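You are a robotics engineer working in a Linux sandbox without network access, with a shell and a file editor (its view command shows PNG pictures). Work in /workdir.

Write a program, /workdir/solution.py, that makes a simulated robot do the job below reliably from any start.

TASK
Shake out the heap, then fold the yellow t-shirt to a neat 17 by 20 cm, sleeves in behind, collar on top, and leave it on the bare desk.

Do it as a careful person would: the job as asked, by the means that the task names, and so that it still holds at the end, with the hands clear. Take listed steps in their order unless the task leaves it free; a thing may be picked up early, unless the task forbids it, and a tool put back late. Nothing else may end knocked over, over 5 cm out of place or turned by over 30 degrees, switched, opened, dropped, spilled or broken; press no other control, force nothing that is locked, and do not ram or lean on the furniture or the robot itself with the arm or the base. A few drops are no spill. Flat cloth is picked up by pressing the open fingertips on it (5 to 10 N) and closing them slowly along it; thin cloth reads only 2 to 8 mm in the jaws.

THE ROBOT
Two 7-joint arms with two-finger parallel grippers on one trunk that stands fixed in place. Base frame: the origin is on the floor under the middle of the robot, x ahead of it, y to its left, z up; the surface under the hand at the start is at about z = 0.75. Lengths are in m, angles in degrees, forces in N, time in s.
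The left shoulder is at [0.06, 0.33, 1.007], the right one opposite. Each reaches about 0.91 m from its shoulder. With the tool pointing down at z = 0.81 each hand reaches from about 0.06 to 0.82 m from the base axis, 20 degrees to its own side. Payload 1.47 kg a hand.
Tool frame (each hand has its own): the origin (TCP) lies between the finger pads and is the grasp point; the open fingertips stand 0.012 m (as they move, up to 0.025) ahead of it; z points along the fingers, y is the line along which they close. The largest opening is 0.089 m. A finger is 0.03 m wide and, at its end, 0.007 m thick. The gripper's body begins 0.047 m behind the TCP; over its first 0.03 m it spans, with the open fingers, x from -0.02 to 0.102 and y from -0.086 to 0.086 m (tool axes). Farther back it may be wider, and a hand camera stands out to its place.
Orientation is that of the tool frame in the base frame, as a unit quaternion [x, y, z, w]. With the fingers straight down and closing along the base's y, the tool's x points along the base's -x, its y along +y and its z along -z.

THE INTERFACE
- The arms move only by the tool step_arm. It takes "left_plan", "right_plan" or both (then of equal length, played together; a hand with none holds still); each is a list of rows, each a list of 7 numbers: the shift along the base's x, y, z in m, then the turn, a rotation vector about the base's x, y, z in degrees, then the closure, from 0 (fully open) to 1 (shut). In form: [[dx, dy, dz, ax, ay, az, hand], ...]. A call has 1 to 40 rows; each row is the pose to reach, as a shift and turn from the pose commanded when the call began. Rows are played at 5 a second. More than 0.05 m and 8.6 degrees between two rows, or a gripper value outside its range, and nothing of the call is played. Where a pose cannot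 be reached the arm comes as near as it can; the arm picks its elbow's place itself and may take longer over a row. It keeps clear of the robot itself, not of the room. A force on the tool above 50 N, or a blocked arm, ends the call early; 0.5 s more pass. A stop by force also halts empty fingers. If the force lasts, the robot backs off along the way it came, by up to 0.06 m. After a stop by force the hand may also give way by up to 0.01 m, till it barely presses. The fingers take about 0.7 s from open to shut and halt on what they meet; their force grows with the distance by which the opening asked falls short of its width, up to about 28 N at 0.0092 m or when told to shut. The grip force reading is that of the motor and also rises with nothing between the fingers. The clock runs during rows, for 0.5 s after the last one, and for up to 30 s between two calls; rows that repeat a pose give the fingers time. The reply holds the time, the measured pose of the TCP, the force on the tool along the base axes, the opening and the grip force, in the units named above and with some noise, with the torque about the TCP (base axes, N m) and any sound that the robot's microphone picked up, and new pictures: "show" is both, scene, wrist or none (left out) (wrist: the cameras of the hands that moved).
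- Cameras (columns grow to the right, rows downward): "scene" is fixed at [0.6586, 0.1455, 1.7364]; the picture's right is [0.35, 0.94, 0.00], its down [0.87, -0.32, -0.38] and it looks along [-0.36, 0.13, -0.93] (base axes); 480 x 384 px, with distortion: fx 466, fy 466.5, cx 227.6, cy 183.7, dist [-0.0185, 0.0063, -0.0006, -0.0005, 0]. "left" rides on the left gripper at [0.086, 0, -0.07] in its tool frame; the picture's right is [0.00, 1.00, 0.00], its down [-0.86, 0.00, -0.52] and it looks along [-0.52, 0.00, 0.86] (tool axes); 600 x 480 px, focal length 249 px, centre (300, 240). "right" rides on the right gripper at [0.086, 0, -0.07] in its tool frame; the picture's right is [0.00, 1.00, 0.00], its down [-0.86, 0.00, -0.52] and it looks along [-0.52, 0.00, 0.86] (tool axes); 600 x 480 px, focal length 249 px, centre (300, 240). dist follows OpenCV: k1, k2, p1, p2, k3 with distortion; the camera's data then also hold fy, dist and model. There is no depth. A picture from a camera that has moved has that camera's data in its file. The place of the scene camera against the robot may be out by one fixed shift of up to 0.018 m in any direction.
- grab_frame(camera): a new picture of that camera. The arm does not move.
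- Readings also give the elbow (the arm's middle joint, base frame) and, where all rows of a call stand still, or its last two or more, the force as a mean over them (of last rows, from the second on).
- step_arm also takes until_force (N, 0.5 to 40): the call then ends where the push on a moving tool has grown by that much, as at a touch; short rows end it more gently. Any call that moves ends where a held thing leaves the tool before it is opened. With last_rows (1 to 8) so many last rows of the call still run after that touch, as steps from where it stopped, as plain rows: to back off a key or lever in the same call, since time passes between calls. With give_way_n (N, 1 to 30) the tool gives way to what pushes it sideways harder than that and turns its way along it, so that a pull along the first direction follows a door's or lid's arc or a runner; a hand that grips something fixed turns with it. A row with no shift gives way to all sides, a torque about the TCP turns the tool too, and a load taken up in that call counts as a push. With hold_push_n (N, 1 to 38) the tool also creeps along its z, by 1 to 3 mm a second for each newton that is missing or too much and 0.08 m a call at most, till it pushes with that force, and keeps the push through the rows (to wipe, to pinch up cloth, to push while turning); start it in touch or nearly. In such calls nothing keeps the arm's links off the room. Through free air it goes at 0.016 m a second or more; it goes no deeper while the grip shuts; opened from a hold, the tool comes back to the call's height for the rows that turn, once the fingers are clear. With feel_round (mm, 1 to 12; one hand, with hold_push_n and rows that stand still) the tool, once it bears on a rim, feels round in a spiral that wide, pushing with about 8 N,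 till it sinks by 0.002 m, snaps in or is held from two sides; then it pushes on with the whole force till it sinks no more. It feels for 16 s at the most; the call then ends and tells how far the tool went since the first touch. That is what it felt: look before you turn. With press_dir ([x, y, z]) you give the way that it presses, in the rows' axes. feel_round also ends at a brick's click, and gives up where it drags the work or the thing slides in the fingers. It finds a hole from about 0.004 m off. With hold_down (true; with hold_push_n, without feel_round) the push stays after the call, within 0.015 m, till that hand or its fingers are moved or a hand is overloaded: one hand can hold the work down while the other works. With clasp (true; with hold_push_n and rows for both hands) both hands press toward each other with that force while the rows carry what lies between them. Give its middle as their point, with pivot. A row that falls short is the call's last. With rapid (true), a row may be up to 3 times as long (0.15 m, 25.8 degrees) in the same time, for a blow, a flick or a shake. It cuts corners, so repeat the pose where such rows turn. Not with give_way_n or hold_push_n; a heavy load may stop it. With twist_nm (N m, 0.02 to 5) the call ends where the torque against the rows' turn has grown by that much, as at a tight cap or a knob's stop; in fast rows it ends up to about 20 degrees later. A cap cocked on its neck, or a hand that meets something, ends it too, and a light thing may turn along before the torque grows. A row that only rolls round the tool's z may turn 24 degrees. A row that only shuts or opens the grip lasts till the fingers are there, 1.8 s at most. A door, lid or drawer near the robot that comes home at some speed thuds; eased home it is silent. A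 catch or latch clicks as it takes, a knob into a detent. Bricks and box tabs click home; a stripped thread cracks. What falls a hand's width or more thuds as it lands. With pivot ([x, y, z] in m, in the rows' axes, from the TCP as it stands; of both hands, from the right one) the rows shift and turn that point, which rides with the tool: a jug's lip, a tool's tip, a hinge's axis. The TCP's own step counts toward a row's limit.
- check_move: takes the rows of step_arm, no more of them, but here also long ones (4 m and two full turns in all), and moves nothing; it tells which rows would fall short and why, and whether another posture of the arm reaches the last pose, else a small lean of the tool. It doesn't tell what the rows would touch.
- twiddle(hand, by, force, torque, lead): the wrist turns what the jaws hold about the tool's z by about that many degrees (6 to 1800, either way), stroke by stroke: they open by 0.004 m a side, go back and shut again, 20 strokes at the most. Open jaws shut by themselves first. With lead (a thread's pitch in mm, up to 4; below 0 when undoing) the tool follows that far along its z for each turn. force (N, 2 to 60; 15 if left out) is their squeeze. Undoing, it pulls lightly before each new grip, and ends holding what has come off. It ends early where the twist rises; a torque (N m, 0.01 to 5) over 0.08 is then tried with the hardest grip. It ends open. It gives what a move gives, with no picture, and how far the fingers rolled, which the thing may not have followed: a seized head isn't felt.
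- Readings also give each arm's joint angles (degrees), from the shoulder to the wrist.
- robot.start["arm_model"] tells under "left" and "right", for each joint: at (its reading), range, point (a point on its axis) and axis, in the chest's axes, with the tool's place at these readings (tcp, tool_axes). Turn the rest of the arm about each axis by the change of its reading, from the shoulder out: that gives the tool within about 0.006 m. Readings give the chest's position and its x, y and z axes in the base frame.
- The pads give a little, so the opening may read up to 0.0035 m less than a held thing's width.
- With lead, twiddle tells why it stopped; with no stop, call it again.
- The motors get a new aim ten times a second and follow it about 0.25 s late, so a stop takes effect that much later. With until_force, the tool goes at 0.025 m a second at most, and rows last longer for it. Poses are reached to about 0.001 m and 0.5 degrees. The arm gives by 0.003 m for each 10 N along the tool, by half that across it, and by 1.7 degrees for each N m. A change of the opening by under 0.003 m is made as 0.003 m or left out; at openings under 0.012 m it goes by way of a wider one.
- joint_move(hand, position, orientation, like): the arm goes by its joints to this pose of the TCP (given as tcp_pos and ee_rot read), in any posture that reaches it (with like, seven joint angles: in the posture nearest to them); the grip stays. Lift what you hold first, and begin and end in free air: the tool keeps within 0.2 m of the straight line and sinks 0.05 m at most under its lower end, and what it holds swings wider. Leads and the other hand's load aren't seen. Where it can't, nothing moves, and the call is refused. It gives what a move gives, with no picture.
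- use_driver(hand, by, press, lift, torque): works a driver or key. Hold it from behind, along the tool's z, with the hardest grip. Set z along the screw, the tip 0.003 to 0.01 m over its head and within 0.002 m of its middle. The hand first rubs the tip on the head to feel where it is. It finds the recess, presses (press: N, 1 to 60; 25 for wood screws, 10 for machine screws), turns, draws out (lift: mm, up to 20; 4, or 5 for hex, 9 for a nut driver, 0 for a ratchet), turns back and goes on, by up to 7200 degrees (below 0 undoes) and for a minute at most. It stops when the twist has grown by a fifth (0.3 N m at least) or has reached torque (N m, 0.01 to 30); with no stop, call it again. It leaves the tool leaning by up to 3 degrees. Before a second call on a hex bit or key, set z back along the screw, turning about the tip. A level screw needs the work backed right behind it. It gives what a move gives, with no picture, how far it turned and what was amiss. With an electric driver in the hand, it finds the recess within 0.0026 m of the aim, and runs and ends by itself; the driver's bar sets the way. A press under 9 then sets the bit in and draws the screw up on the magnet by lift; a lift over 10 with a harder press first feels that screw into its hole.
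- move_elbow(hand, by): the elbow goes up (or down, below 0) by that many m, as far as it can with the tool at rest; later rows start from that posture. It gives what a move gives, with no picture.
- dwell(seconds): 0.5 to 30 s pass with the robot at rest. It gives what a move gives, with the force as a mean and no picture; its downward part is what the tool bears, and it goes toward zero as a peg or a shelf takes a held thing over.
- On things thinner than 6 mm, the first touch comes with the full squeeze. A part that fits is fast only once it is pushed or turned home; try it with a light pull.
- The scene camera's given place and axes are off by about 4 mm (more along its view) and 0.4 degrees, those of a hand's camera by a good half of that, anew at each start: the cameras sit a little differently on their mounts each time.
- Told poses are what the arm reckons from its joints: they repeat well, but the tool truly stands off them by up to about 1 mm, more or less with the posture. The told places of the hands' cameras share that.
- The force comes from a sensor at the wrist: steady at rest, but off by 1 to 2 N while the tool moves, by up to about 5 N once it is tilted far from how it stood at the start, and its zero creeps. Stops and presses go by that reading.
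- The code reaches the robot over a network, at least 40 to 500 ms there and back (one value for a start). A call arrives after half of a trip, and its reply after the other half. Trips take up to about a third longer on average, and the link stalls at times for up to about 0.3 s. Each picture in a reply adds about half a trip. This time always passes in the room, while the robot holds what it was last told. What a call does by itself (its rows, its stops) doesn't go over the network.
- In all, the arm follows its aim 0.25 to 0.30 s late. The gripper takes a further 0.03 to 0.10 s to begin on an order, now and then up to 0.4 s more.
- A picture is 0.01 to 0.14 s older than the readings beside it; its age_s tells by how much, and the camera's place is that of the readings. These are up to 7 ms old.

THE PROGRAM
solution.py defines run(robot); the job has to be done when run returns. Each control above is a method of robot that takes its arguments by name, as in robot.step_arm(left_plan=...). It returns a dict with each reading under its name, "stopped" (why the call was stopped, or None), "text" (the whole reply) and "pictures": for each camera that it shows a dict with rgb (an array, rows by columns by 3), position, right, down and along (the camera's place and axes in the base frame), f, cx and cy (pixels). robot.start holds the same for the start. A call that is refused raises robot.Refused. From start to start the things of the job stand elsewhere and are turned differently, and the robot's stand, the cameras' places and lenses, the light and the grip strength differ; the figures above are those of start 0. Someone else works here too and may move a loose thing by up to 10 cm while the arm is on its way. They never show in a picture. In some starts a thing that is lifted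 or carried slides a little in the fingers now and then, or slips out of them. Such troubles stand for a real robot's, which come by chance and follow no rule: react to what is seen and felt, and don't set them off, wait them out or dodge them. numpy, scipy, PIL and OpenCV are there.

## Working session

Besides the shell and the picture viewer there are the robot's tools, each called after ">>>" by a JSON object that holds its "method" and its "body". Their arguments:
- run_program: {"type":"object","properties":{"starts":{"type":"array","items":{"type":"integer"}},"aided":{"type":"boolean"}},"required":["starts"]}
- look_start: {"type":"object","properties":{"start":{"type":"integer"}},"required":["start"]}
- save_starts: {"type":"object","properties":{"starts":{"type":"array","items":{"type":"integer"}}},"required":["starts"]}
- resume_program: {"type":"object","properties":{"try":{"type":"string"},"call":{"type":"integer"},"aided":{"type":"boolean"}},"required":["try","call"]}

Start 0 reads:
time_s: 0.0
left_tcp_pos: [0.3449, 0.4736, 0.9817]
left_ee_rot: [0.0, 1.0, 0.0, 0.0]
left_wrist_force: [0.0, 0.0, 0.0]
left_torque: [0.0, 0.0, 0.0]
left_gripper_width: 0.0889
left_grip_force: 0.0
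left_joint angles: [-47.8, -32.2, 17.9, 142.5, 10.1, 68.7, 143.8]
left_elbow: [-0.004, 0.235, 1.2821]
right_tcp_pos: [0.4565, 0.0719, 1.0533]
right_ee_rot: [0.0, 1.0, -0.001, -0.001]
right_wrist_force: [0.0, 0.0, 0.0]
right_torque: [0.0, 0.0, 0.0]
right_gripper_width: 0.0889
right_grip_force: 0.0
right_joint angles: [40.7, 17.8, 5.9, 80.1, -1.8, 82.3, -133.5]
right_elbow: [0.1619, -0.235, 1.27]
chest position: [-0.0, 0.0001, 1.0072]
chest axes: [[1.0, 0.0, 0.0], [0.0, 1.0, 0.0], [0.0, 0.0, 1.0]]
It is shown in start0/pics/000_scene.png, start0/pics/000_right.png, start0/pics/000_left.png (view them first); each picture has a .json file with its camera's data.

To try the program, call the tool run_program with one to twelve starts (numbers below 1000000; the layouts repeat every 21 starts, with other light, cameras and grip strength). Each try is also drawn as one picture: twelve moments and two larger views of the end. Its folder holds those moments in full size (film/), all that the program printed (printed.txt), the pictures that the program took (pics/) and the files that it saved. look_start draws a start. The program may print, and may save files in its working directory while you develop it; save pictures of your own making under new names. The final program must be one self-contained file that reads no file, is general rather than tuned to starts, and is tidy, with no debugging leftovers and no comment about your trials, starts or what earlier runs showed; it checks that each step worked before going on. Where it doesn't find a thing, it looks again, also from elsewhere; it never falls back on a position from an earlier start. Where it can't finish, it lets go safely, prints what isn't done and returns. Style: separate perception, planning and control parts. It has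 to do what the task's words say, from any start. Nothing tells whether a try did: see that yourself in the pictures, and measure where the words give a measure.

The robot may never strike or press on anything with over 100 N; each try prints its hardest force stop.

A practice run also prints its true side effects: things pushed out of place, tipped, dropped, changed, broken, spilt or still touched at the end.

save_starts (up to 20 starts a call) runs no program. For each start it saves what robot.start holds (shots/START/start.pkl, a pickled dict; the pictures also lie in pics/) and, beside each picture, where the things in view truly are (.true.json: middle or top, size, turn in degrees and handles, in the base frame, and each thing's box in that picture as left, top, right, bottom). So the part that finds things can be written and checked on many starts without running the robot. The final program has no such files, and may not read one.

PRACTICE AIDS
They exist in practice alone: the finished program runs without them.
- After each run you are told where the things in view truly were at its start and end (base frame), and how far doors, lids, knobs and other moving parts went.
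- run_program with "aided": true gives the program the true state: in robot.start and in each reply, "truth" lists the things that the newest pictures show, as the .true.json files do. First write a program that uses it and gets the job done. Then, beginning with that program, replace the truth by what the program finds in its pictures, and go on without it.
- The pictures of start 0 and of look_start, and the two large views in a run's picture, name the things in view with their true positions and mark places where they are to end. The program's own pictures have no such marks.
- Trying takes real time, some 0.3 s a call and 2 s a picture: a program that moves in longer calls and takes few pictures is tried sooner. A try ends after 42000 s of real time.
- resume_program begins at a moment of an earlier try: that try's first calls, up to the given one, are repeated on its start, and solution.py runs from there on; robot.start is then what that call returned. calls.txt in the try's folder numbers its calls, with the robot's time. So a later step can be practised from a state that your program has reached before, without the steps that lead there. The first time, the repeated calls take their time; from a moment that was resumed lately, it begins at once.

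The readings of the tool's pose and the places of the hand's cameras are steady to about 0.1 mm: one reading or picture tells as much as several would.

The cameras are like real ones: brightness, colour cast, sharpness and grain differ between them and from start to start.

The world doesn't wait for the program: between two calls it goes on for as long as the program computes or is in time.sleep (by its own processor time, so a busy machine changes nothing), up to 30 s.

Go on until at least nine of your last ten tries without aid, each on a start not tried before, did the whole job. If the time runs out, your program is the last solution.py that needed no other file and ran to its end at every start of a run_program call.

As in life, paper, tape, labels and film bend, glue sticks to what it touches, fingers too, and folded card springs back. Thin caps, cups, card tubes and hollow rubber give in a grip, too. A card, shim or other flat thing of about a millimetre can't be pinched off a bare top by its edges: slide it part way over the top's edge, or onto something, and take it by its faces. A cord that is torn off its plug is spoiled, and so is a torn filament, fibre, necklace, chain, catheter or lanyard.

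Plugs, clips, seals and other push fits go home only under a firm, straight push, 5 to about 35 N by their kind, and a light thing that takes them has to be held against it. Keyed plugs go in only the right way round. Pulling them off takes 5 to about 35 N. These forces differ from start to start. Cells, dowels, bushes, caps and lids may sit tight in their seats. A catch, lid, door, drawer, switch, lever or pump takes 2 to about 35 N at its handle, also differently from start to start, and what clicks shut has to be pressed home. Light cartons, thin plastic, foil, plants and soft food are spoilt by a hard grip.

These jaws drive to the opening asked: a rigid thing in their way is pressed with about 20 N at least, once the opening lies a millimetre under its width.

```bash
cd /workdir; ls -laR . | head -50; cat start0/pics/*.json; nproc; free -g; python3 -V; pip list 2>/dev/null
```

```text
.:
total 16
drwxr-xr-x  4 agent agent 4096 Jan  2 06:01 .
drwxr-xr-x 22 root  root  4096 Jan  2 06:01 ..
drwxr-xr-x  2 agent agent 4096 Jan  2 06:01 pics
drwxr-xr-x  3 agent agent 4096 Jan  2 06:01 start0

./pics:
total 8
drwxr-xr-x 2 agent agent 4096 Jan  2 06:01 .
drwxr-xr-x 4 agent agent 4096 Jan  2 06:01 ..

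./start0:
total 12
drwxr-xr-x 3 agent agent 4096 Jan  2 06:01 .
drwxr-xr-x 4 agent agent 4096 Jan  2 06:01 ..
drwxr-xr-x 2 agent agent 4096 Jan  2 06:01 pics

./start0/pics:
total 812
drwxr-xr-x 2 agent agent   4096 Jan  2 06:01 .
drwxr-xr-x 3 agent agent   4096 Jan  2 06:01 ..
-rw-r--r-- 1 agent agent    194 Jan  1  1970 000_left.json
-rw-r--r-- 1 agent agent 285899 Jan  1  1970 000_left.png
-rw-r--r-- 1 agent agent    192 Jan  1  1970 000_right.json
-rw-r--r-- 1 agent agent 306461 Jan  1  1970 000_right.png
-rw-r--r-- 1 agent agent    273 Jan  1  1970 000_scene.json
-rw-r--r-- 1 agent agent 216192 Jan  1  1970 000_scene.png
{"position": [0.2597, 0.4729, 1.0527], "right": [0.0012, 1.0, 0.001], "down": [0.8551, -0.0016, 0.5184], "along": [0.5184, 0.0002, -0.8551], "f": 249.4, "cx": 300.0, "cy": 240.0, "age_s": 0.038}{"position": [0.3714, 0.0717, 1.1238], "right": [0.0008, 1.0, 0.0003], "down": [0.856, -0.0008, 0.517], "along": [0.517, -0.0003, -0.856], "f": 249.4, "cx": 300.0, "cy": 240.0, "age_s": 0.051}{"position": [0.6586, 0.1455, 1.7364], "right": [0.3466, 0.938, 0.0], "down": [0.8677, -0.3206, -0.38], "along": [-0.3564, 0.1317, -0.925], "f": 466.0, "cx": 227.6, "cy": 183.7, "fy": 466.5, "dist": [-0.0185, 0.0063, -0.0006, -0.0005, 0], "model": "radial", "age_s": 0.036}2
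               total        used        free      shared  buff/cache   available
Mem:               3           0           3           0           0           3
Swap:              0           0           0
Python 3.13.15
```

View /workdir/start0/pics/000_scene.png

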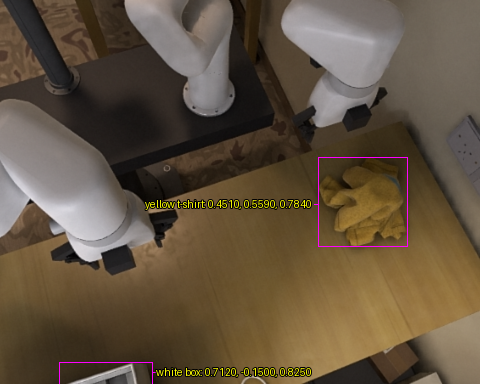

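View /workdir/start0/pics/000_right.png

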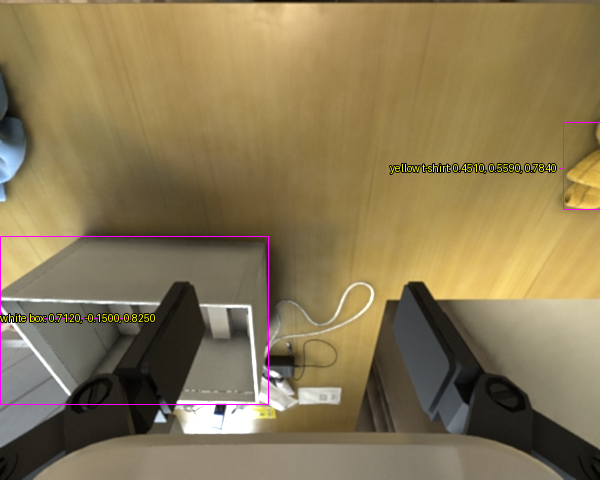

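View /workdir/start0/pics/000_left.png

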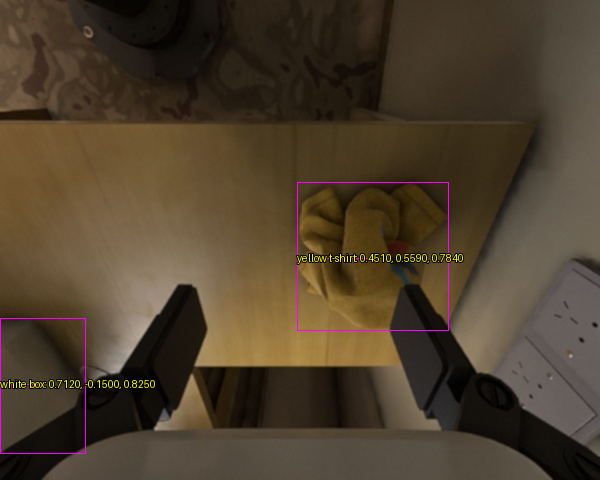

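>>> {"method": "save_starts", "body": {"starts": [0,1,2,3,4,5,6,7,8,9,10,11,12,13,14,15,16,17,18,19]}}

```text
shots/0: start.pkl, pics/000_scene.true.json, pics/000_right.true.json, pics/000_left.true.json
shots/1: start.pkl, pics/000_scene.true.json, pics/000_right.true.json, pics/000_left.true.json
shots/2: start.pkl, pics/000_scene.true.json, pics/000_right.true.json, pics/000_left.true.json
shots/3: start.pkl, pics/000_scene.true.json, pics/000_right.true.json, pics/000_left.true.json
shots/4: start.pkl, pics/000_scene.true.json, pics/000_right.true.json, pics/000_left.true.json
shots/5: start.pkl, pics/000_scene.true.json, pics/000_right.true.json, pics/000_left.true.json
shots/6: start.pkl, pics/000_scene.true.json, pics/000_right.true.json, pics/000_left.true.json
shots/7: start.pkl, pics/000_scene.true.json, pics/000_right.true.json, pics/000_left.true.json
shots/8: start.pkl, pics/000_scene.true.json, pics/000_right.true.json, pics/000_left.true.json
shots/9: start.pkl, pics/000_scene.true.json, pics/000_right.true.json, pics/000_left.true.json
shots/10: start.pkl, pics/000_scene.true.json, pics/000_right.true.json, pics/000_left.true.json
shots/11: start.pkl, pics/000_scene.true.json, pics/000_right.true.json, pics/000_left.true.json
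shots/12: start.pkl, pics/000_scene.true.json, pics/000_right.true.json, pics/000_left.true.json
shots/13: start.pkl, pics/000_scene.true.json, pics/000_right.true.json, pics/000_left.true.json
shots/14: start.pkl, pics/000_scene.true.json, pics/000_right.true.json, pics/000_left.true.json
shots/15: start.pkl, pics/000_scene.true.json, pics/000_right.true.json, pics/000_left.true.json
shots/16: start.pkl, pics/000_scene.true.json, pics/000_right.true.json, pics/000_left.true.json
shots/17: start.pkl, pics/000_scene.true.json, pics/000_right.true.json, pics/000_left.true.json
shots/18: start.pkl, pics/000_scene.true.json, pics/000_right.true.json, pics/000_left.true.json
shots/19: start.pkl, pics/000_scene.true.json, pics/000_right.true.json, pics/000_left.true.json
```

```bash
cd /workdir; python3 -c "
import numpy, scipy, cv2, PIL; print(numpy.__version__, scipy.__version__, cv2.__version__, PIL.__version__)
import pkgutil; print([m.name for m in pkgutil.iter_modules() if not m.name.startswith('_')])
"; which gcc g++ cc clang; lscpu | head -30
```

```text
2.3.5 1.16.1 4.12.0 12.3.0
['cv2', 'robot_link', 'abc', 'antigravity', 'argparse', 'ast', 'asyncio', 'base64', 'bdb', 'bisect', 'bz2', 'cProfile', 'calendar', 'cmd', 'code', 'codecs', 'codeop', 'collections', 'colorsys', 'compileall', 'concurrent', 'configparser', 'contextlib', 'contextvars', 'copy', 'copyreg', 'csv', 'ctypes', 'curses', 'dataclasses', 'datetime', 'dbm', 'decimal', 'difflib', 'dis', 'doctest', 'email', 'encodings', 'ensurepip', 'enum', 'filecmp', 'fileinput', 'fnmatch', 'fractions', 'ftplib', 'functools', 'genericpath', 'getopt', 'getpass', 'gettext', 'glob', 'graphlib', 'gzip', 'hashlib', 'heapq', 'hmac', 'html', 'http', 'idlelib', 'imaplib', 'importlib', 'inspect', 'io', 'ipaddress', 'json', 'keyword',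 'linecache', 'locale', 'logging', 'lzma', 'mailbox', 'mimetypes', 'modulefinder', 'multiprocessing', 'netrc', 'ntpath', 'nturl2path', 'numbers', 'opcode', 'operator', 'optparse', 'os', 'pathlib', 'pdb', 'pickle', 'pickletools', 'pkgutil', 'platform', 'plistlib', 'poplib', 'posixpath', 'pprint', 'profile', 'pstats', 'pty', 'py_compile', 'pyclbr', 'pydoc', 'pydoc_data', 'queue', 'quopri', 'random', 're', 'reprlib', 'rlcompleter', 'runpy', 'sched', 'secrets', 'selectors', 'shelve', 'shlex', 'shutil', 'signal', 'site', 'smtplib', 'socket', 'socketserver', 'sqlite3', 'sre_compile', 'sre_constants', 'sre_parse', 'ssl', 'stat', 'statistics', 'string', 'stringprep', 'struct', 'subprocess', 'symtable', 'sysconfig', 'tabnanny', 'tarfile', 'tempfile', 'test', 'textwrap', 'this', 'threading', 'timeit', 'tkinter', 'token', 'tokenize', 'tomllib', 'trace', 'traceback', 'tracemalloc', 'tty', 'turtle', 'turtledemo', 'types', 'typing', 'unittest', 'urllib', 'uuid', 'venv', 'warnings', 'wave', 'weakref', 'webbrowser', 'wsgiref', 'xml', 'xmlrpc', 'zipapp', 'zipfile', 'zipimport', 'zoneinfo', 'array', 'binascii', 'cmath', 'fcntl', 'grp', 'math', 'mmap', 'pyexpat', 'readline', 'resource', 'select', 'syslog', 'termios', 'unicodedata', 'xxlimited', 'xxlimited_35', 'xxsubtype', 'zlib', 'OpenGL', 'PIL', 'absl', 'etils', 'fsspec', 'glfw', 'importlib_resources', 'mujoco', 'numpy', 'scipy', 'typing_extensions', 'zipp']which: no gcc in (/usr/local/sbin:/usr/local/bin:/usr/sbin:/usr/bin:/sbin:/bin)
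which: no g++ in (/usr/local/sbin:/usr/local/bin:/usr/sbin:/usr/bin:/sbin:/bin)
which: no cc in (/usr/local/sbin:/usr/local/bin:/usr/sbin:/usr/bin:/sbin:/bin)
which: no clang in (/usr/local/sbin:/usr/local/bin:/usr/sbin:/usr/bin:/sbin:/bin)
bash: lscpu: command not found
```

```bash
cd /workdir; cat shots/0/pics/*.true.json; echo; python3 -c "
import pickle
d=pickle.load(open('shots/0/start.pkl','rb'))
for k,v in d.items():
    if k!='pictures': print(k,':',v)
print({k:{a:(b if a!='rgb' else b.shape) for a,b in v.items()} for k,v in d['pictures'].items()})
"
mkdir -p dev; cat > dev/mont.py <<'E'
import sys,cv2,numpy as np
def mont(files,out,cols=4,w=480,labels=None):
    ims=[]
    for i,f in enumerate(files):
        im=cv2.imread(f) if isinstance(f,str) else f
        im=cv2.resize(im,(w,int(im.shape[0]*w/im.shape[1])),interpolation=cv2.INTER_AREA if w<im.shape[1] else cv2.INTER_CUBIC)
        t=labels[i] if labels else (f[-28:] if isinstance(f,str) else str(i))
        cv2.putText(im,t,(4,14),0,0.45,(0,0,0),3);cv2.putText(im,t,(4,14),0,0.45,(0,255,0),1)
        ims.append(im)
    h=max(i.shape[0] for i in ims)
    ims=[cv2.copyMakeBorder(i,0,h-i.shape[0],0,0,cv2.BORDER_CONSTANT) for i in ims]
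    while len(ims)%cols: ims.append(np.zeros_like(ims[0]))
    cv2.imwrite(out,np.vstack([np.hstack(ims[i:i+cols]) for i in range(0,len(ims),cols)]))
if __name__=='__main__':
    mont(sys.argv[4:],sys.argv[1],int(sys.argv[2]),int(sys.argv[3]))
E
python3 dev/mont.py dev/m1.png 5 400 $(for i in $(seq 0 19); do echo shots/$i/pics/000_scene.png; done)
for i in $(seq 0 19); do python3 - <<E
import json,pickle
s={}
for c in ['scene','left','right']:
    for t in json.load(open('shots/$i/pics/000_%s.true.json'%c)):
        pass
E
done 2>&1 | head -3
```

```text
{"time_s": 0.0, "things": [{"name": "bare desk", "top": [0.515, 0.094, 0.75], "size": [1.26, 0.426], "yaw": -90.0}, {"name": "yellow t-shirt", "centre": [0.451, 0.559, 0.784], "corners": [[0.539, 0.618, 0.753], [0.4, 0.667, 0.758], [0.375, 0.484, 0.759], [0.524, 0.486, 0.765]], "top_z": 0.866, "own_corners": [[0.359, 0.514, 0.753], [0.451, 0.524, 0.751], [0.529, 0.497, 0.754], [0.404, 0.649, 0.751]], "lies_open": 0.23, "neck": [0.539, 0.612, 0.761], "box": [297, 182, 448, 330]}, {"name": "white box", "centre": [0.712, -0.15, 0.825], "size": [0.314, 0.234, 0.15], "yaw": -93.0, "tilt": 0, "foot_top_z": [0.75, 0.9], "box": [0, 318, 85, 453]}]}{"time_s": 0.0, "things": [{"name": "bare desk", "top": [0.515, 0.094, 0.75], "size": [1.26, 0.426], "yaw": -90.0}, {"name": "yellow t-shirt", "centre": [0.451, 0.559, 0.784], "corners": [[0.539, 0.618, 0.753], [0.4, 0.667, 0.758], [0.375, 0.484, 0.759], [0.524, 0.486, 0.765]], "top_z": 0.866, "own_corners": [[0.359, 0.514, 0.753], [0.451, 0.524, 0.751], [0.529, 0.497, 0.754], [0.404, 0.649, 0.751]], "lies_open": 0.23, "neck": [0.539, 0.612, 0.761], "box": [563, 122, 600, 209]}, {"name": "white box", "centre": [0.712, -0.15, 0.825], "size": [0.314, 0.234, 0.15], "yaw": -93.0, "tilt":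 0, "foot_top_z": [0.75, 0.9], "box": [0, 236, 268, 404]}]}{"time_s": 0.0, "things": [{"name": "bare desk", "top": [0.515, 0.094, 0.75], "size": [1.26, 0.426], "yaw": -90.0}, {"name": "yellow t-shirt", "centre": [0.451, 0.559, 0.784], "corners": [[0.539, 0.618, 0.753], [0.4, 0.667, 0.758], [0.375, 0.484, 0.759], [0.524, 0.486, 0.765]], "top_z": 0.866, "own_corners": [[0.359, 0.514, 0.753], [0.451, 0.524, 0.751], [0.529, 0.497, 0.754], [0.404, 0.649, 0.751]], "lies_open": 0.23, "neck": [0.539, 0.612, 0.761], "box": [318, 157, 407, 246]}, {"name": "white box", "centre": [0.712, -0.15, 0.825], "size": [0.314, 0.234, 0.15], "yaw": -93.0, "tilt": 0, "foot_top_z": [0.75, 0.9], "box": [59, 362, 152, 387]}]}
stopped : None
text : time_s: 0.0
left_tcp_pos: [0.3449, 0.4736, 0.9817]
left_ee_rot: [0.0, 1.0, 0.0, 0.0]
left_wrist_force: [0.0, 0.0, 0.0]
left_torque: [0.0, 0.0, 0.0]
left_gripper_width: 0.0889
left_grip_force: 0.0
left_joint angles: [-47.8, -32.2, 17.9, 142.5, 10.1, 68.7, 143.8]
left_elbow: [-0.004, 0.235, 1.2821]
right_tcp_pos: [0.4565, 0.0719, 1.0533]
right_ee_rot: [0.0, 1.0, -0.001, -0.001]
right_wrist_force: [0.0, 0.0, 0.0]
right_torque: [0.0, 0.0, 0.0]
right_gripper_width: 0.0889
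right_grip_force: 0.0
right_joint angles: [40.7, 17.8, 5.9, 80.1, -1.8, 82.3, -133.5]
right_elbow: [0.1619, -0.235, 1.27]
chest position: [-0.0, 0.0001, 1.0072]
chest axes: [[1.0, 0.0, 0.0], [0.0, 1.0, 0.0], [0.0, 0.0, 1.0]]
time_s : 0.0
left_tcp_pos : [0.3449, 0.4736, 0.9817]
left_ee_rot : [0.0, 1.0, 0.0, 0.0]
left_wrist_force : [0.0, 0.0, 0.0]
left_torque : [0.0, 0.0, 0.0]
left_gripper_width : 0.0889
left_grip_force : 0.0
left_joint angles : [-47.8, -32.2, 17.9, 142.5, 10.1, 68.7, 143.8]
left_elbow : [-0.004, 0.235, 1.2821]
right_tcp_pos : [0.4565, 0.0719, 1.0533]
right_ee_rot : [0.0, 1.0, -0.001, -0.001]
right_wrist_force : [0.0, 0.0, 0.0]
right_torque : [0.0, 0.0, 0.0]
right_gripper_width : 0.0889
right_grip_force : 0.0
right_joint angles : [40.7, 17.8, 5.9, 80.1, -1.8, 82.3, -133.5]
right_elbow : [0.1619, -0.235, 1.27]
chest position : [-0.0, 0.0001, 1.0072]
chest axes : [[1.0, 0.0, 0.0], [0.0, 1.0, 0.0], [0.0, 0.0, 1.0]]
arm_model : {'left': {'at': [-47.78, -32.17, 17.92, 142.5, 10.15, 68.72, 143.79], 'range': [[-175.0, 175.0], [-116.0, 118.0], [-175.0, 175.0], [-3.0, 181.0], [-175.0, 175.0], [-95.0, 178.0], [-175.0, 175.0]], 'point': [[0.06, 0.33, 0.0], [0.06, 0.33, 0.0], [-0.0448, 0.2145, 0.248], [-0.0044, 0.2349, 0.2746], [0.2835, 0.4287, 0.2213], [0.2835, 0.4287, 0.2213], [0.3448, 0.4736, 0.1243]], 'axis': [[0.0, 0.0, -1.0], [-0.7406, 0.6719, 0.0], [0.3577, 0.3943, -0.8465], [-0.5298, 0.8322, 0.1638], [-0.752, -0.5502, 0.3631], [-0.5906, 0.807, -0.0004], [0.0, 0.0005, 1.0]], 'slides': [False, False, False, False, False, False, False], 'tcp': [0.3448, 0.4735, -0.0255], 'tool_axes': [[-1.0, 0.0002, 0.0], [0.0002, 1.0, -0.0005], [0.0, -0.0005, -1.0]]}, 'right': {'at': [40.69, 17.81, 5.85, 80.07, -1.78, 82.31, -133.5], 'range': [[-175.0, 175.0], [-116.0, 118.0], [-175.0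, 175.0], [-3.0, 181.0], [-175.0, 175.0], [-95.0, 178.0], [-175.0, 175.0]], 'point': [[0.06, -0.33, 0.0], [0.06, -0.33, 0.0], [0.128, -0.2716, 0.279], [0.1622, -0.2351, 0.263], [0.4047, 0.0171, 0.2933], [0.4047, 0.0171, 0.2933], [0.4568, 0.0721, 0.1961]], 'axis': [[0.0, 0.0, 1.0], [-0.652, 0.7582, 0.0], [0.2319, 0.1995, 0.9521], [-0.7222, 0.6909, 0.0312], [0.6818, 0.7188, -0.1356], [-0.7255, 0.6882, 0.0004], [-0.0016, -0.0011, -1.0]], 'slides': [False, False, False, False, False, False, False], 'tcp': [0.4566, 0.0719, 0.0463], 'tool_axes': [[-1.0, -0.0003, 0.0016], [-0.0003, 1.0, -0.001], [-0.0016, -0.0011, -1.0]]}}
{'scene': {'position': array([0.6586, 0.1455, 1.7364]), 'right': array([0.3466, 0.938 , 0.    ]), 'down': array([ 0.8677, -0.3206, -0.38  ]), 'along': array([-0.3564,  0.1317, -0.925 ]), 'f': 466.0, 'cx': 227.6, 'cy': 183.7, 'fy': 466.5, 'dist': array([-0.0185,  0.0063, -0.0006, -0.0005,  0.    ]), 'model': 'radial', 'age_s': 0.036, 'rgb': (384, 480, 3)}, 'right': {'position': array([0.3714, 0.0717, 1.1238]), 'right': array([8.e-04, 1.e+00, 3.e-04]), 'down': array([ 8.56e-01, -8.00e-04,  5.17e-01]), 'along': array([ 5.17e-01, -3.00e-04, -8.56e-01]), 'f': 249.4, 'cx': 300.0, 'cy': 240.0, 'age_s': 0.051, 'rgb': (480, 600, 3)}, 'left': {'position': array([0.2597, 0.4729, 1.0527]), 'right': array([0.0012, 1.    , 0.001 ]), 'down': array([ 0.8551, -0.0016,  0.5184]), 'along': array([ 5.184e-01,  2.000e-04, -8.551e-01]), 'f': 249.4, 'cx': 300.0, 'cy': 240.0, 'age_s': 0.038, 'rgb': (480, 600, 3)}}
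```

View /workdir/dev/m1.png

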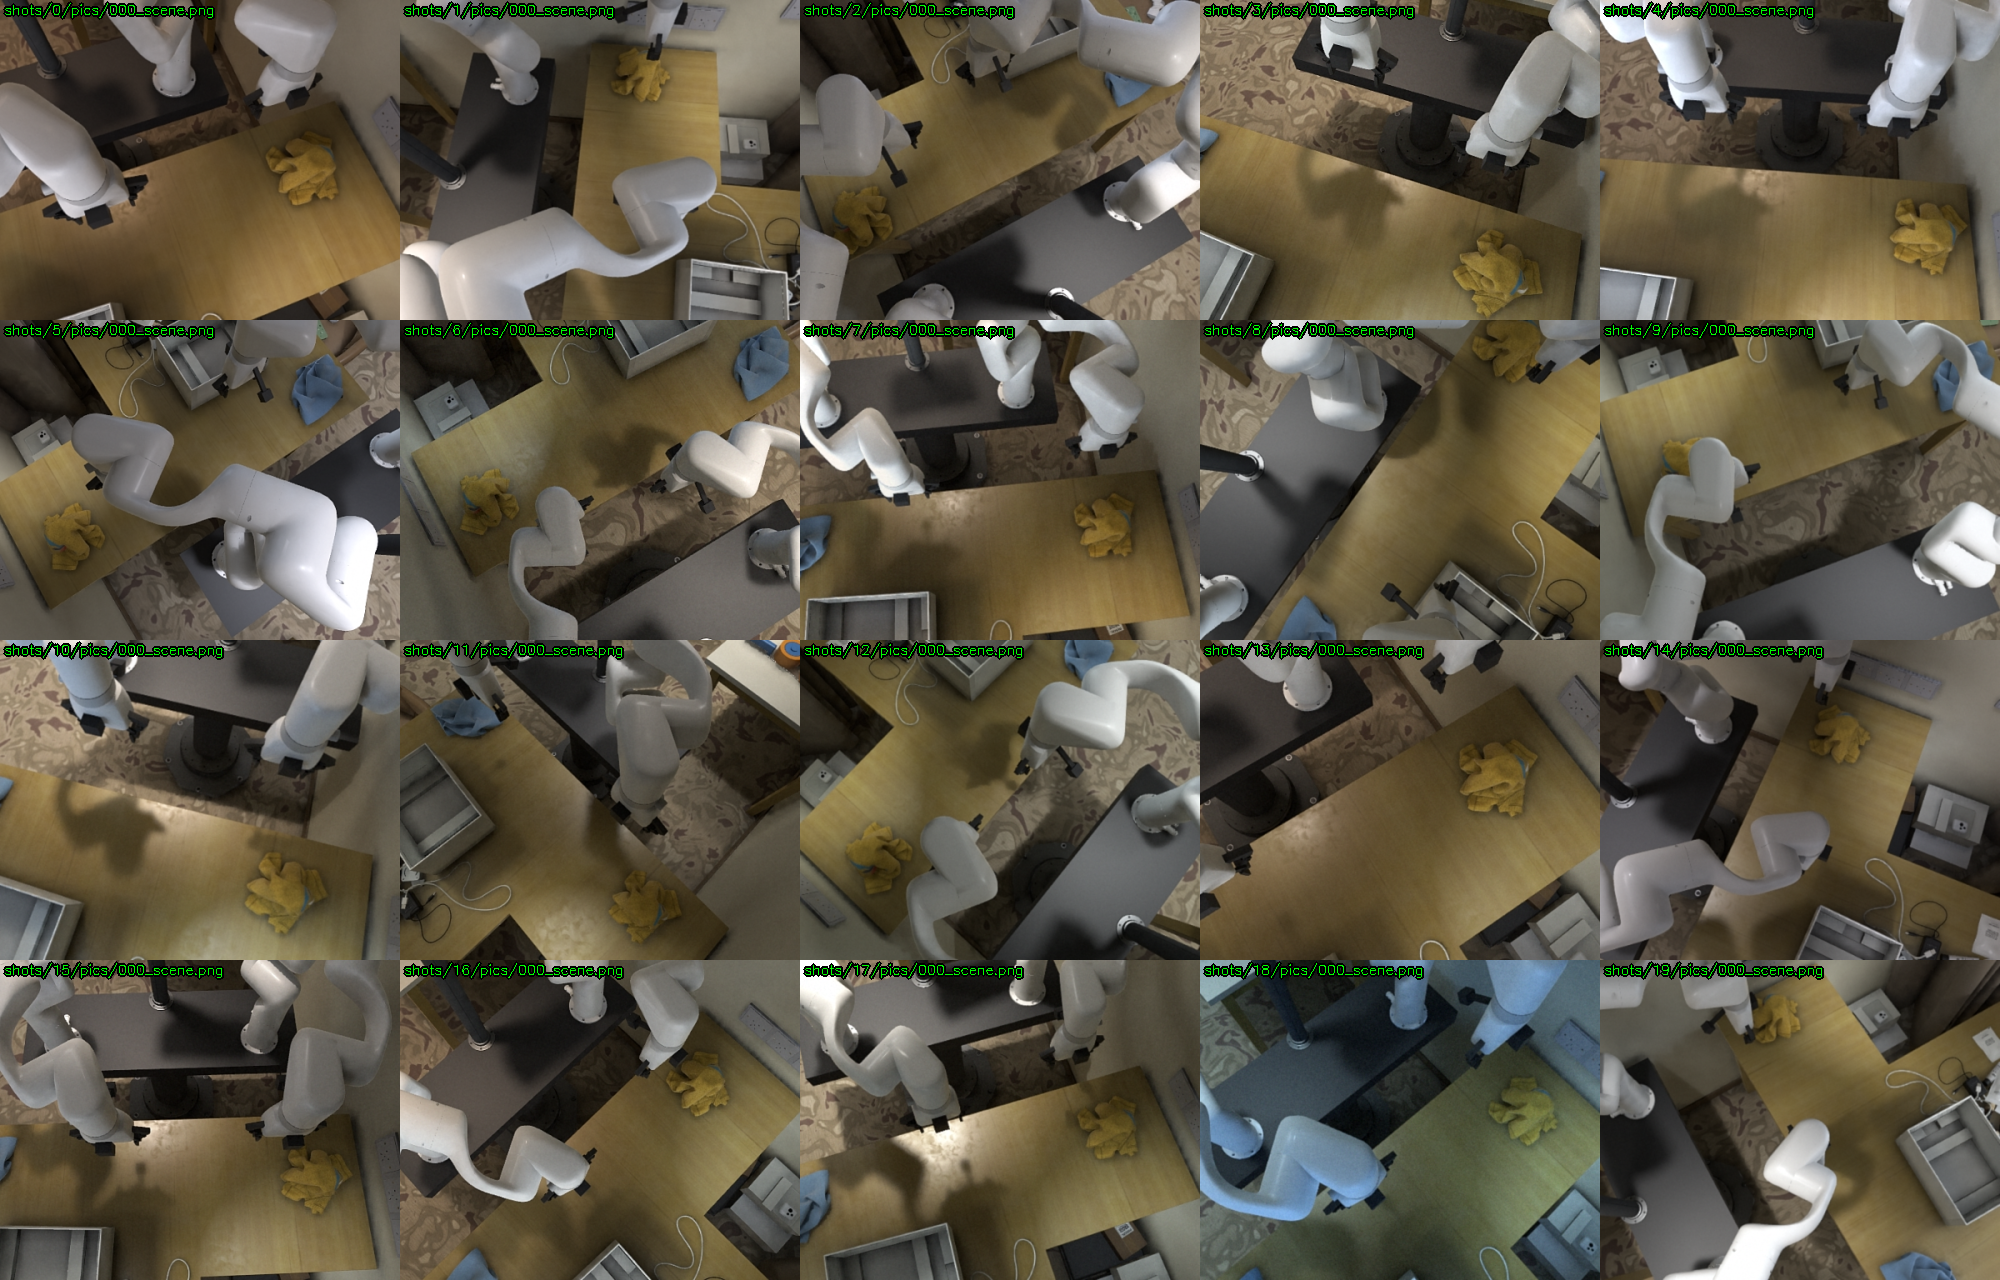

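```bash
cd /workdir; cat > dev/tr.py <<'E'
import json,pickle,sys
for i in range(20):
    s={}
    for c in ['scene','left','right']:
        for t in json.load(open(f'shots/{i}/pics/000_{c}.true.json'))['things']:
            t.pop('box',None); s[t['name']]=t
    d=pickle.load(open(f'shots/{i}/start.pkl','rb'))
    print(i,'L',d['left_tcp_pos'],'R',d['right_tcp_pos'],'chest',d['chest position'],'cam',d['pictures']['scene']['position'],d['pictures']['scene']['f'],d['pictures']['left']['f'],d['pictures']['left']['rgb'].shape, 'dist' in d['pictures']['left'])
    for n,t in s.items():
        if n=='yellow t-shirt': print('   ',n,t['centre'],t['top_z'],t['lies_open'],t['own_corners'],t['neck'])
        else: print('   ',{k:v for k,v in t.items() if k not in ('corners','own_corners')})
E
python3 dev/tr.py; python3 dev/mont.py dev/m1.png 5 400 $(for i in $(seq 0 19); do echo shots/$i/pics/000_left.png; done);  python3 dev/mont.py dev/m2.png 5 400 $(for i in $(seq 0 19); do echo shots/$i/pics/000_right.png; done)
```

```text
0 L [0.3449, 0.4736, 0.9817] R [0.4565, 0.0719, 1.0533] chest [-0.0, 0.0001, 1.0072] cam [0.6586 0.1455 1.7364] 466.0 249.4 (480, 600, 3) False
    {'name': 'bare desk', 'top': [0.515, 0.094, 0.75], 'size': [1.26, 0.426], 'yaw': -90.0}
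    yellow t-shirt [0.451, 0.559, 0.784] 0.866 0.23 [[0.359, 0.514, 0.753], [0.451, 0.524, 0.751], [0.529, 0.497, 0.754], [0.404, 0.649, 0.751]] [0.539, 0.612, 0.761]
    {'name': 'white box', 'centre': [0.712, -0.15, 0.825], 'size': [0.314, 0.234, 0.15], 'yaw': -93.0, 'tilt': 0, 'foot_top_z': [0.75, 0.9]}
1 L [0.4671, 0.3322, 1.0475] R [0.4998, -0.0924, 1.0019] chest [0.0, 0.0001, 1.0071] cam [ 0.367  -0.2308  1.7595] 399.8 249.4 (480, 600, 3) False
    {'name': 'bare desk', 'top': [0.515, -0.106, 0.75], 'size': [1.26, 0.426], 'yaw': -90.0}
    yellow t-shirt [0.47, 0.403, 0.784] 0.866 0.23 [[0.37, 0.383, 0.753], [0.462, 0.369, 0.751], [0.53, 0.324, 0.754], [0.448, 0.502, 0.751]] [0.569, 0.433, 0.761]
    {'name': 'white box', 'centre': [0.712, -0.35, 0.825], 'size': [0.314, 0.234, 0.15], 'yaw': -93.0, 'tilt': 0, 'foot_top_z': [0.75, 0.9]}
    {'name': 'thick USB cable', 'centre': [0.82, -0.134, 0.759], 'top_z': 0.789}
2 L [0.4139, 0.2065, 1.0634] R [0.5242, -0.0922, 1.0015] chest [-0.0002, 0.0001, 1.007] cam [0.1141 0.1207 1.7681] 389.1 249.4 (480, 600, 3) False
    {'name': 'bare desk', 'top': [0.515, -0.106, 0.75], 'size': [1.26, 0.426], 'yaw': -90.0}
    yellow t-shirt [0.391, 0.417, 0.784] 0.866 0.23 [[0.294, 0.384, 0.753], [0.386, 0.382, 0.751], [0.46, 0.346, 0.754], [0.356, 0.512, 0.751]] [0.485, 0.459, 0.761]
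    {'name': 'thick USB cable', 'centre': [0.82, -0.134, 0.759], 'top_z': 0.789}
    {'name': 'white box', 'centre': [0.712, -0.35, 0.825], 'size': [0.314, 0.234, 0.15], 'yaw': -93.0, 'tilt': 0, 'foot_top_z': [0.75, 0.9]}
    {'name': 'battery charger plug', 'centre': [0.889, -0.151, 0.755], 'size': [0.011, 0.011, 0.028], 'yaw': 100.0, 'tilt': 90, 'foot_top_z': [0.75, 0.761]}
3 L [0.4318, 0.1663, 0.9954] R [0.368, -0.1342, 1.0854] chest [-0.0, -0.0, 1.0069] cam [0.7476 0.0763 1.6968] 428.3 249.4 (480, 600, 3) False
    {'name': 'bare desk', 'top': [0.665, -0.156, 0.75], 'size': [1.26, 0.426], 'yaw': -90.0}
    yellow t-shirt [0.607, 0.289, 0.784] 0.866 0.23 [[0.506, 0.296, 0.753], [0.59, 0.259, 0.751], [0.645, 0.197, 0.754], [0.611, 0.391, 0.751]] [0.71, 0.293, 0.761]
4 L [0.4218, 0.1902, 1.0257] R [0.4228, -0.1874, 1.0421] chest [0.0001, 0.0, 1.007] cam [0.767  0.0201 1.7274] 426.2 249.4 (480, 600, 3) False
    {'name': 'bare desk', 'top': [0.665, -0.156, 0.75], 'size': [1.26, 0.426], 'yaw': -90.0}
    yellow t-shirt [0.593, 0.358, 0.784] 0.866 0.23 [[0.495, 0.33, 0.753], [0.587, 0.323, 0.751], [0.659, 0.283, 0.754], [0.563, 0.455, 0.751]] [0.689, 0.395, 0.761]
5 L [0.3913, 0.4482, 1.0649] R [0.4563, 0.0773, 1.0176] chest [0.0, -0.0, 1.0071] cam [0.1737 0.4098 1.7962] 381.7 249.4 (480, 600, 3) False
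    {'name': 'bare desk', 'top': [0.465, 0.244, 0.75], 'size': [1.26, 0.426], 'yaw': -90.0}
    yellow t-shirt [0.403, 0.718, 0.784] 0.866 0.23 [[0.315, 0.668, 0.753], [0.406, 0.683, 0.751], [0.485, 0.661, 0.754], [0.351, 0.805, 0.751]] [0.488, 0.777, 0.761]
    {'name': 'white box', 'centre': [0.662, 0.0, 0.825], 'size': [0.314, 0.234, 0.15], 'yaw': -93.0, 'tilt': 0, 'foot_top_z': [0.75, 0.9]}
    {'name': 'blue towel', 'centre': [0.387, -0.262, 0.771], 'top_z': 0.822, 'lies_open': 0.29}
    {'name': 'thick USB cable', 'centre': [0.77, 0.216, 0.759], 'top_z': 0.789}
6 L [0.4322, 0.1666, 1.013] R [0.3722, -0.1216, 1.0696] chest [-0.0001, 0.0, 1.0071] cam [0.3167 0.1679 2.1132] 524.2 249.4 (480, 600, 3) False
    {'name': 'bare desk', 'top': [0.665, -0.156, 0.75], 'size': [1.26, 0.426], 'yaw': -90.0}
    yellow t-shirt [0.632, 0.345, 0.784] 0.866 0.23 [[0.536, 0.31, 0.753], [0.628, 0.31, 0.751], [0.703, 0.275, 0.754], [0.595, 0.44, 0.751]] [0.725, 0.388, 0.761]
7 L [0.4182, 0.4661, 1.0567] R [0.4624, -0.0119, 0.9962] chest [0.0001, -0.0001, 1.0071] cam [0.8073 0.1559 2.0801] 524.2 249.4 (480, 600, 3) False
    {'name': 'bare desk', 'top': [0.615, 0.094, 0.75], 'size': [1.26, 0.426], 'yaw': -90.0}
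    yellow t-shirt [0.559, 0.542, 0.784] 0.866 0.23 [[0.473, 0.488, 0.753], [0.563, 0.507, 0.751], [0.643, 0.489, 0.754], [0.503, 0.626, 0.751]] [0.641, 0.604, 0.761]
    {'name': 'white box', 'centre': [0.812, -0.15, 0.825], 'size': [0.314, 0.234, 0.15], 'yaw': -93.0, 'tilt': 0, 'foot_top_z': [0.75, 0.9]}
8 L [0.3607, 0.5576, 1.0898] R [0.4623, 0.018, 1.0114] chest [-0.0001, 0.0, 1.0071] cam [0.2642 0.1575 1.8289] 467.1 249.4 (480, 600, 3) False
    {'name': 'bare desk', 'top': [0.415, 0.194, 0.75], 'size': [1.26, 0.426], 'yaw': -90.0}
    yellow t-shirt [0.302, 0.694, 0.784] 0.866 0.23 [[0.204, 0.666, 0.753], [0.296, 0.659, 0.751], [0.368, 0.62, 0.754], [0.272, 0.791, 0.751]] [0.398, 0.731, 0.761]
    {'name': 'white box', 'centre': [0.612, -0.05, 0.825], 'size': [0.314, 0.234, 0.15], 'yaw': -93.0, 'tilt': 0, 'foot_top_z': [0.75, 0.9]}
    {'name': 'thick USB cable', 'centre': [0.72, 0.166, 0.759], 'top_z': 0.789}
    {'name': 'camera base', 'centre': [0.784, 0.055, 0.76], 'size': [0.075, 0.068, 0.02], 'yaw': -128.0, 'tilt': 0, 'foot_top_z': [0.75, 0.77]}
    {'name': 'blue towel', 'centre': [0.337, -0.312, 0.771], 'top_z': 0.822, 'lies_open': 0.29}
    {'name': 'battery charger plug', 'centre': [0.789, 0.149, 0.755], 'size': [0.011, 0.011, 0.028], 'yaw': 100.0, 'tilt': 90, 'foot_top_z': [0.75, 0.761]}
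    {'name': 'thick USB cable USB-A plug', 'centre': [0.836, 0.11, 0.784], 'size': [0.016, 0.008, 0.025], 'yaw': -45.0, 'tilt': 90, 'foot_top_z': [0.78, 0.788]}
9 L [0.4379, 0.1497, 1.032] R [0.5834, -0.266, 0.9854] chest [-0.0, -0.0, 1.007] cam [0.2066 0.0765 2.0695] 524.2 249.4 (480, 600, 3) False
    {'name': 'bare desk', 'top': [0.665, -0.156, 0.75], 'size': [1.26, 0.426], 'yaw': -90.0}
    yellow t-shirt [0.591, 0.274, 0.784] 0.866 0.23 [[0.496, 0.237, 0.753], [0.588, 0.239, 0.751], [0.663, 0.205, 0.754], [0.553, 0.368, 0.751]] [0.684, 0.319, 0.761]
    {'name': 'white box', 'centre': [0.862, -0.4, 0.825], 'size': [0.314, 0.234, 0.15], 'yaw': -93.0, 'tilt': 0, 'foot_top_z': [0.75, 0.9]}
    {'name': 'blue towel', 'centre': [0.587, -0.662, 0.771], 'top_z': 0.822, 'lies_open': 0.29}
10 L [0.4211, 0.1919, 1.0447] R [0.4338, -0.1622, 1.0572] chest [-0.0001, -0.0001, 1.0068] cam [0.7077 0.083  1.7305] 424.5 249.4 (480, 600, 3) False
    {'name': 'bare desk', 'top': [0.715, -0.106, 0.75], 'size': [1.26, 0.426], 'yaw': -90.0}
    yellow t-shirt [0.648, 0.309, 0.784] 0.866 0.23 [[0.547, 0.292, 0.753], [0.638, 0.275, 0.751], [0.705, 0.228, 0.754], [0.628, 0.409, 0.751]] [0.747, 0.336, 0.761]
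11 L [0.3439, 0.5214, 1.0835] R [0.3871, 0.059, 1.0615] chest [-0.0, 0.0, 1.007] cam [0.536  0.6057 1.7525] 363.4 249.4 (480, 600, 3) False
    {'name': 'bare desk', 'top': [0.515, 0.294, 0.75], 'size': [1.26, 0.426], 'yaw': -90.0}
    yellow t-shirt [0.434, 0.712, 0.784] 0.866 0.23 [[0.35, 0.654, 0.753], [0.439, 0.677, 0.751], [0.52, 0.663, 0.754], [0.374, 0.794, 0.751]] [0.513, 0.778, 0.761]
    {'name': 'blue towel', 'centre': [0.437, -0.212, 0.771], 'top_z': 0.822, 'lies_open': 0.29}
    {'name': 'white box', 'centre': [0.713, 0.05, 0.825], 'size': [0.314, 0.234, 0.15], 'yaw': -93.0, 'tilt': 0, 'foot_top_z': [0.75, 0.9]}
12 L [0.4394, 0.1439, 0.9858] R [0.4402, -0.1425, 1.018] chest [0.0, 0.0001, 1.007] cam [0.36   0.1113 1.7666] 384.2 249.4 (480, 600, 3) False
    {'name': 'bare desk', 'top': [0.665, -0.156, 0.75], 'size': [1.26, 0.426], 'yaw': -90.0}
    yellow t-shirt [0.629, 0.338, 0.784] 0.866 0.23 [[0.541, 0.288, 0.753], [0.632, 0.303, 0.751], [0.711, 0.281, 0.754], [0.578, 0.425, 0.751]] [0.715, 0.396, 0.761]
13 L [0.3689, 0.5302, 1.0897] R [0.463, 0.0022, 1.0731] chest [-0.0002, -0.0, 1.0069] cam [0.6365 0.2196 1.7648] 524.2 249.4 (480, 600, 3) False
    {'name': 'bare desk', 'top': [0.565, 0.144, 0.75], 'size': [1.26, 0.426], 'yaw': -90.0}
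    yellow t-shirt [0.518, 0.594, 0.784] 0.866 0.23 [[0.417, 0.602, 0.753], [0.5, 0.563, 0.751], [0.554, 0.5, 0.754], [0.525, 0.695, 0.751]] [0.621, 0.594, 0.761]
    {'name': 'white box', 'centre': [0.762, -0.1, 0.825], 'size': [0.314, 0.234, 0.15], 'yaw': -93.0, 'tilt': 0, 'foot_top_z': [0.75, 0.9]}
14 L [0.4082, 0.4293, 1.0756] R [0.5157, 0.0093, 0.9906] chest [-0.0, 0.0, 1.0071] cam [ 0.545  -0.1735  2.1007] 524.2 249.4 (480, 600, 3) False
    {'name': 'bare desk', 'top': [0.515, -0.006, 0.75], 'size': [1.26, 0.426], 'yaw': -90.0}
    yellow t-shirt [0.468, 0.454, 0.784] 0.866 0.23 [[0.376, 0.409, 0.753], [0.468, 0.419, 0.751], [0.546, 0.392, 0.754], [0.421, 0.544, 0.751]] [0.556, 0.508, 0.761]
    {'name': 'thick USB cable', 'centre': [0.82, -0.034, 0.759], 'top_z': 0.789}
    {'name': 'white box', 'centre': [0.712, -0.25, 0.825], 'size': [0.314, 0.234, 0.15], 'yaw': -93.0, 'tilt': 0, 'foot_top_z': [0.75, 0.9]}
    {'name': 'battery charger plug', 'centre': [0.889, -0.051, 0.755], 'size': [0.011, 0.011, 0.028], 'yaw': 100.0, 'tilt': 90, 'foot_top_z': [0.75, 0.761]}
15 L [0.4556, 0.2845, 1.0036] R [0.4539, -0.09, 0.9912] chest [0.0, -0.0001, 1.007] cam [0.6381 0.0678 1.7657] 407.4 249.4 (480, 600, 3) False
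    {'name': 'bare desk', 'top': [0.565, -0.056, 0.75], 'size': [1.26, 0.426], 'yaw': -90.0}
    yellow t-shirt [0.534, 0.439, 0.784] 0.866 0.23 [[0.432, 0.436, 0.753], [0.52, 0.407, 0.751], [0.58, 0.35, 0.754], [0.529, 0.54, 0.751]] [0.637, 0.451, 0.761]
    {'name': 'white box', 'centre': [0.762, -0.3, 0.825], 'size': [0.314, 0.234, 0.15], 'yaw': -93.0, 'tilt': 0, 'foot_top_z': [0.75, 0.9]}
16 L [0.3956, 0.2399, 1.0625] R [0.4482, -0.1125, 1.0039] chest [0.0002, -0.0, 1.0071] cam [ 0.5339 -0.1319  2.0976] 524.2 249.4 (480, 600, 3) False
    {'name': 'bare desk', 'top': [0.565, -0.056, 0.75], 'size': [1.26, 0.426], 'yaw': -90.0}
    yellow t-shirt [0.508, 0.388, 0.784] 0.866 0.23 [[0.409, 0.363, 0.753], [0.501, 0.353, 0.751], [0.571, 0.311, 0.754], [0.481, 0.486, 0.751]] [0.605, 0.422, 0.761]
    {'name': 'white box', 'centre': [0.762, -0.3, 0.825], 'size': [0.314, 0.234, 0.15], 'yaw': -93.0, 'tilt': 0, 'foot_top_z': [0.75, 0.9]}
17 L [0.4492, 0.2859, 0.9922] R [0.5342, -0.0808, 1.0462] chest [0.0, -0.0, 1.0069] cam [ 0.8787 -0.062   2.044 ] 524.2 249.4 (480, 600, 3) False
    {'name': 'bare desk', 'top': [0.665, -0.056, 0.75], 'size': [1.26, 0.426], 'yaw': -90.0}
    yellow t-shirt [0.616, 0.407, 0.784] 0.866 0.23 [[0.524, 0.363, 0.753], [0.616, 0.371, 0.751], [0.693, 0.344, 0.754], [0.57, 0.498, 0.751]] [0.705, 0.459, 0.761]
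18 L [0.3982, 0.235, 1.0893] R [0.4386, -0.1496, 1.0164] chest [-0.0001, -0.0001, 1.0069] cam [ 0.5335 -0.1608  1.7471] 416.4 249.4 (480, 600, 3) False
    {'name': 'bare desk', 'top': [0.565, -0.106, 0.75], 'size': [1.26, 0.426], 'yaw': -90.0}
    yellow t-shirt [0.55, 0.36, 0.784] 0.866 0.23 [[0.459, 0.314, 0.753], [0.551, 0.324, 0.751], [0.629, 0.299, 0.754], [0.502, 0.449, 0.751]] [0.638, 0.414, 0.761]
    {'name': 'white box', 'centre': [0.762, -0.35, 0.825], 'size': [0.314, 0.234, 0.15], 'yaw': -93.0, 'tilt': 0, 'foot_top_z': [0.75, 0.9]}
19 L [0.4694, 0.2538, 1.0166] R [0.4274, -0.1773, 1.0332] chest [-0.0001, -0.0, 1.0069] cam [ 0.2994 -0.3144  2.0879] 486.8 249.4 (480, 600, 3) False
    {'name': 'bare desk', 'top': [0.665, -0.156, 0.75], 'size': [1.26, 0.426], 'yaw': -90.0}
    yellow t-shirt [0.629, 0.359, 0.784] 0.866 0.23 [[0.53, 0.337, 0.753], [0.621, 0.325, 0.751], [0.69, 0.281, 0.754], [0.605, 0.458, 0.751]] [0.728, 0.39, 0.761]
```

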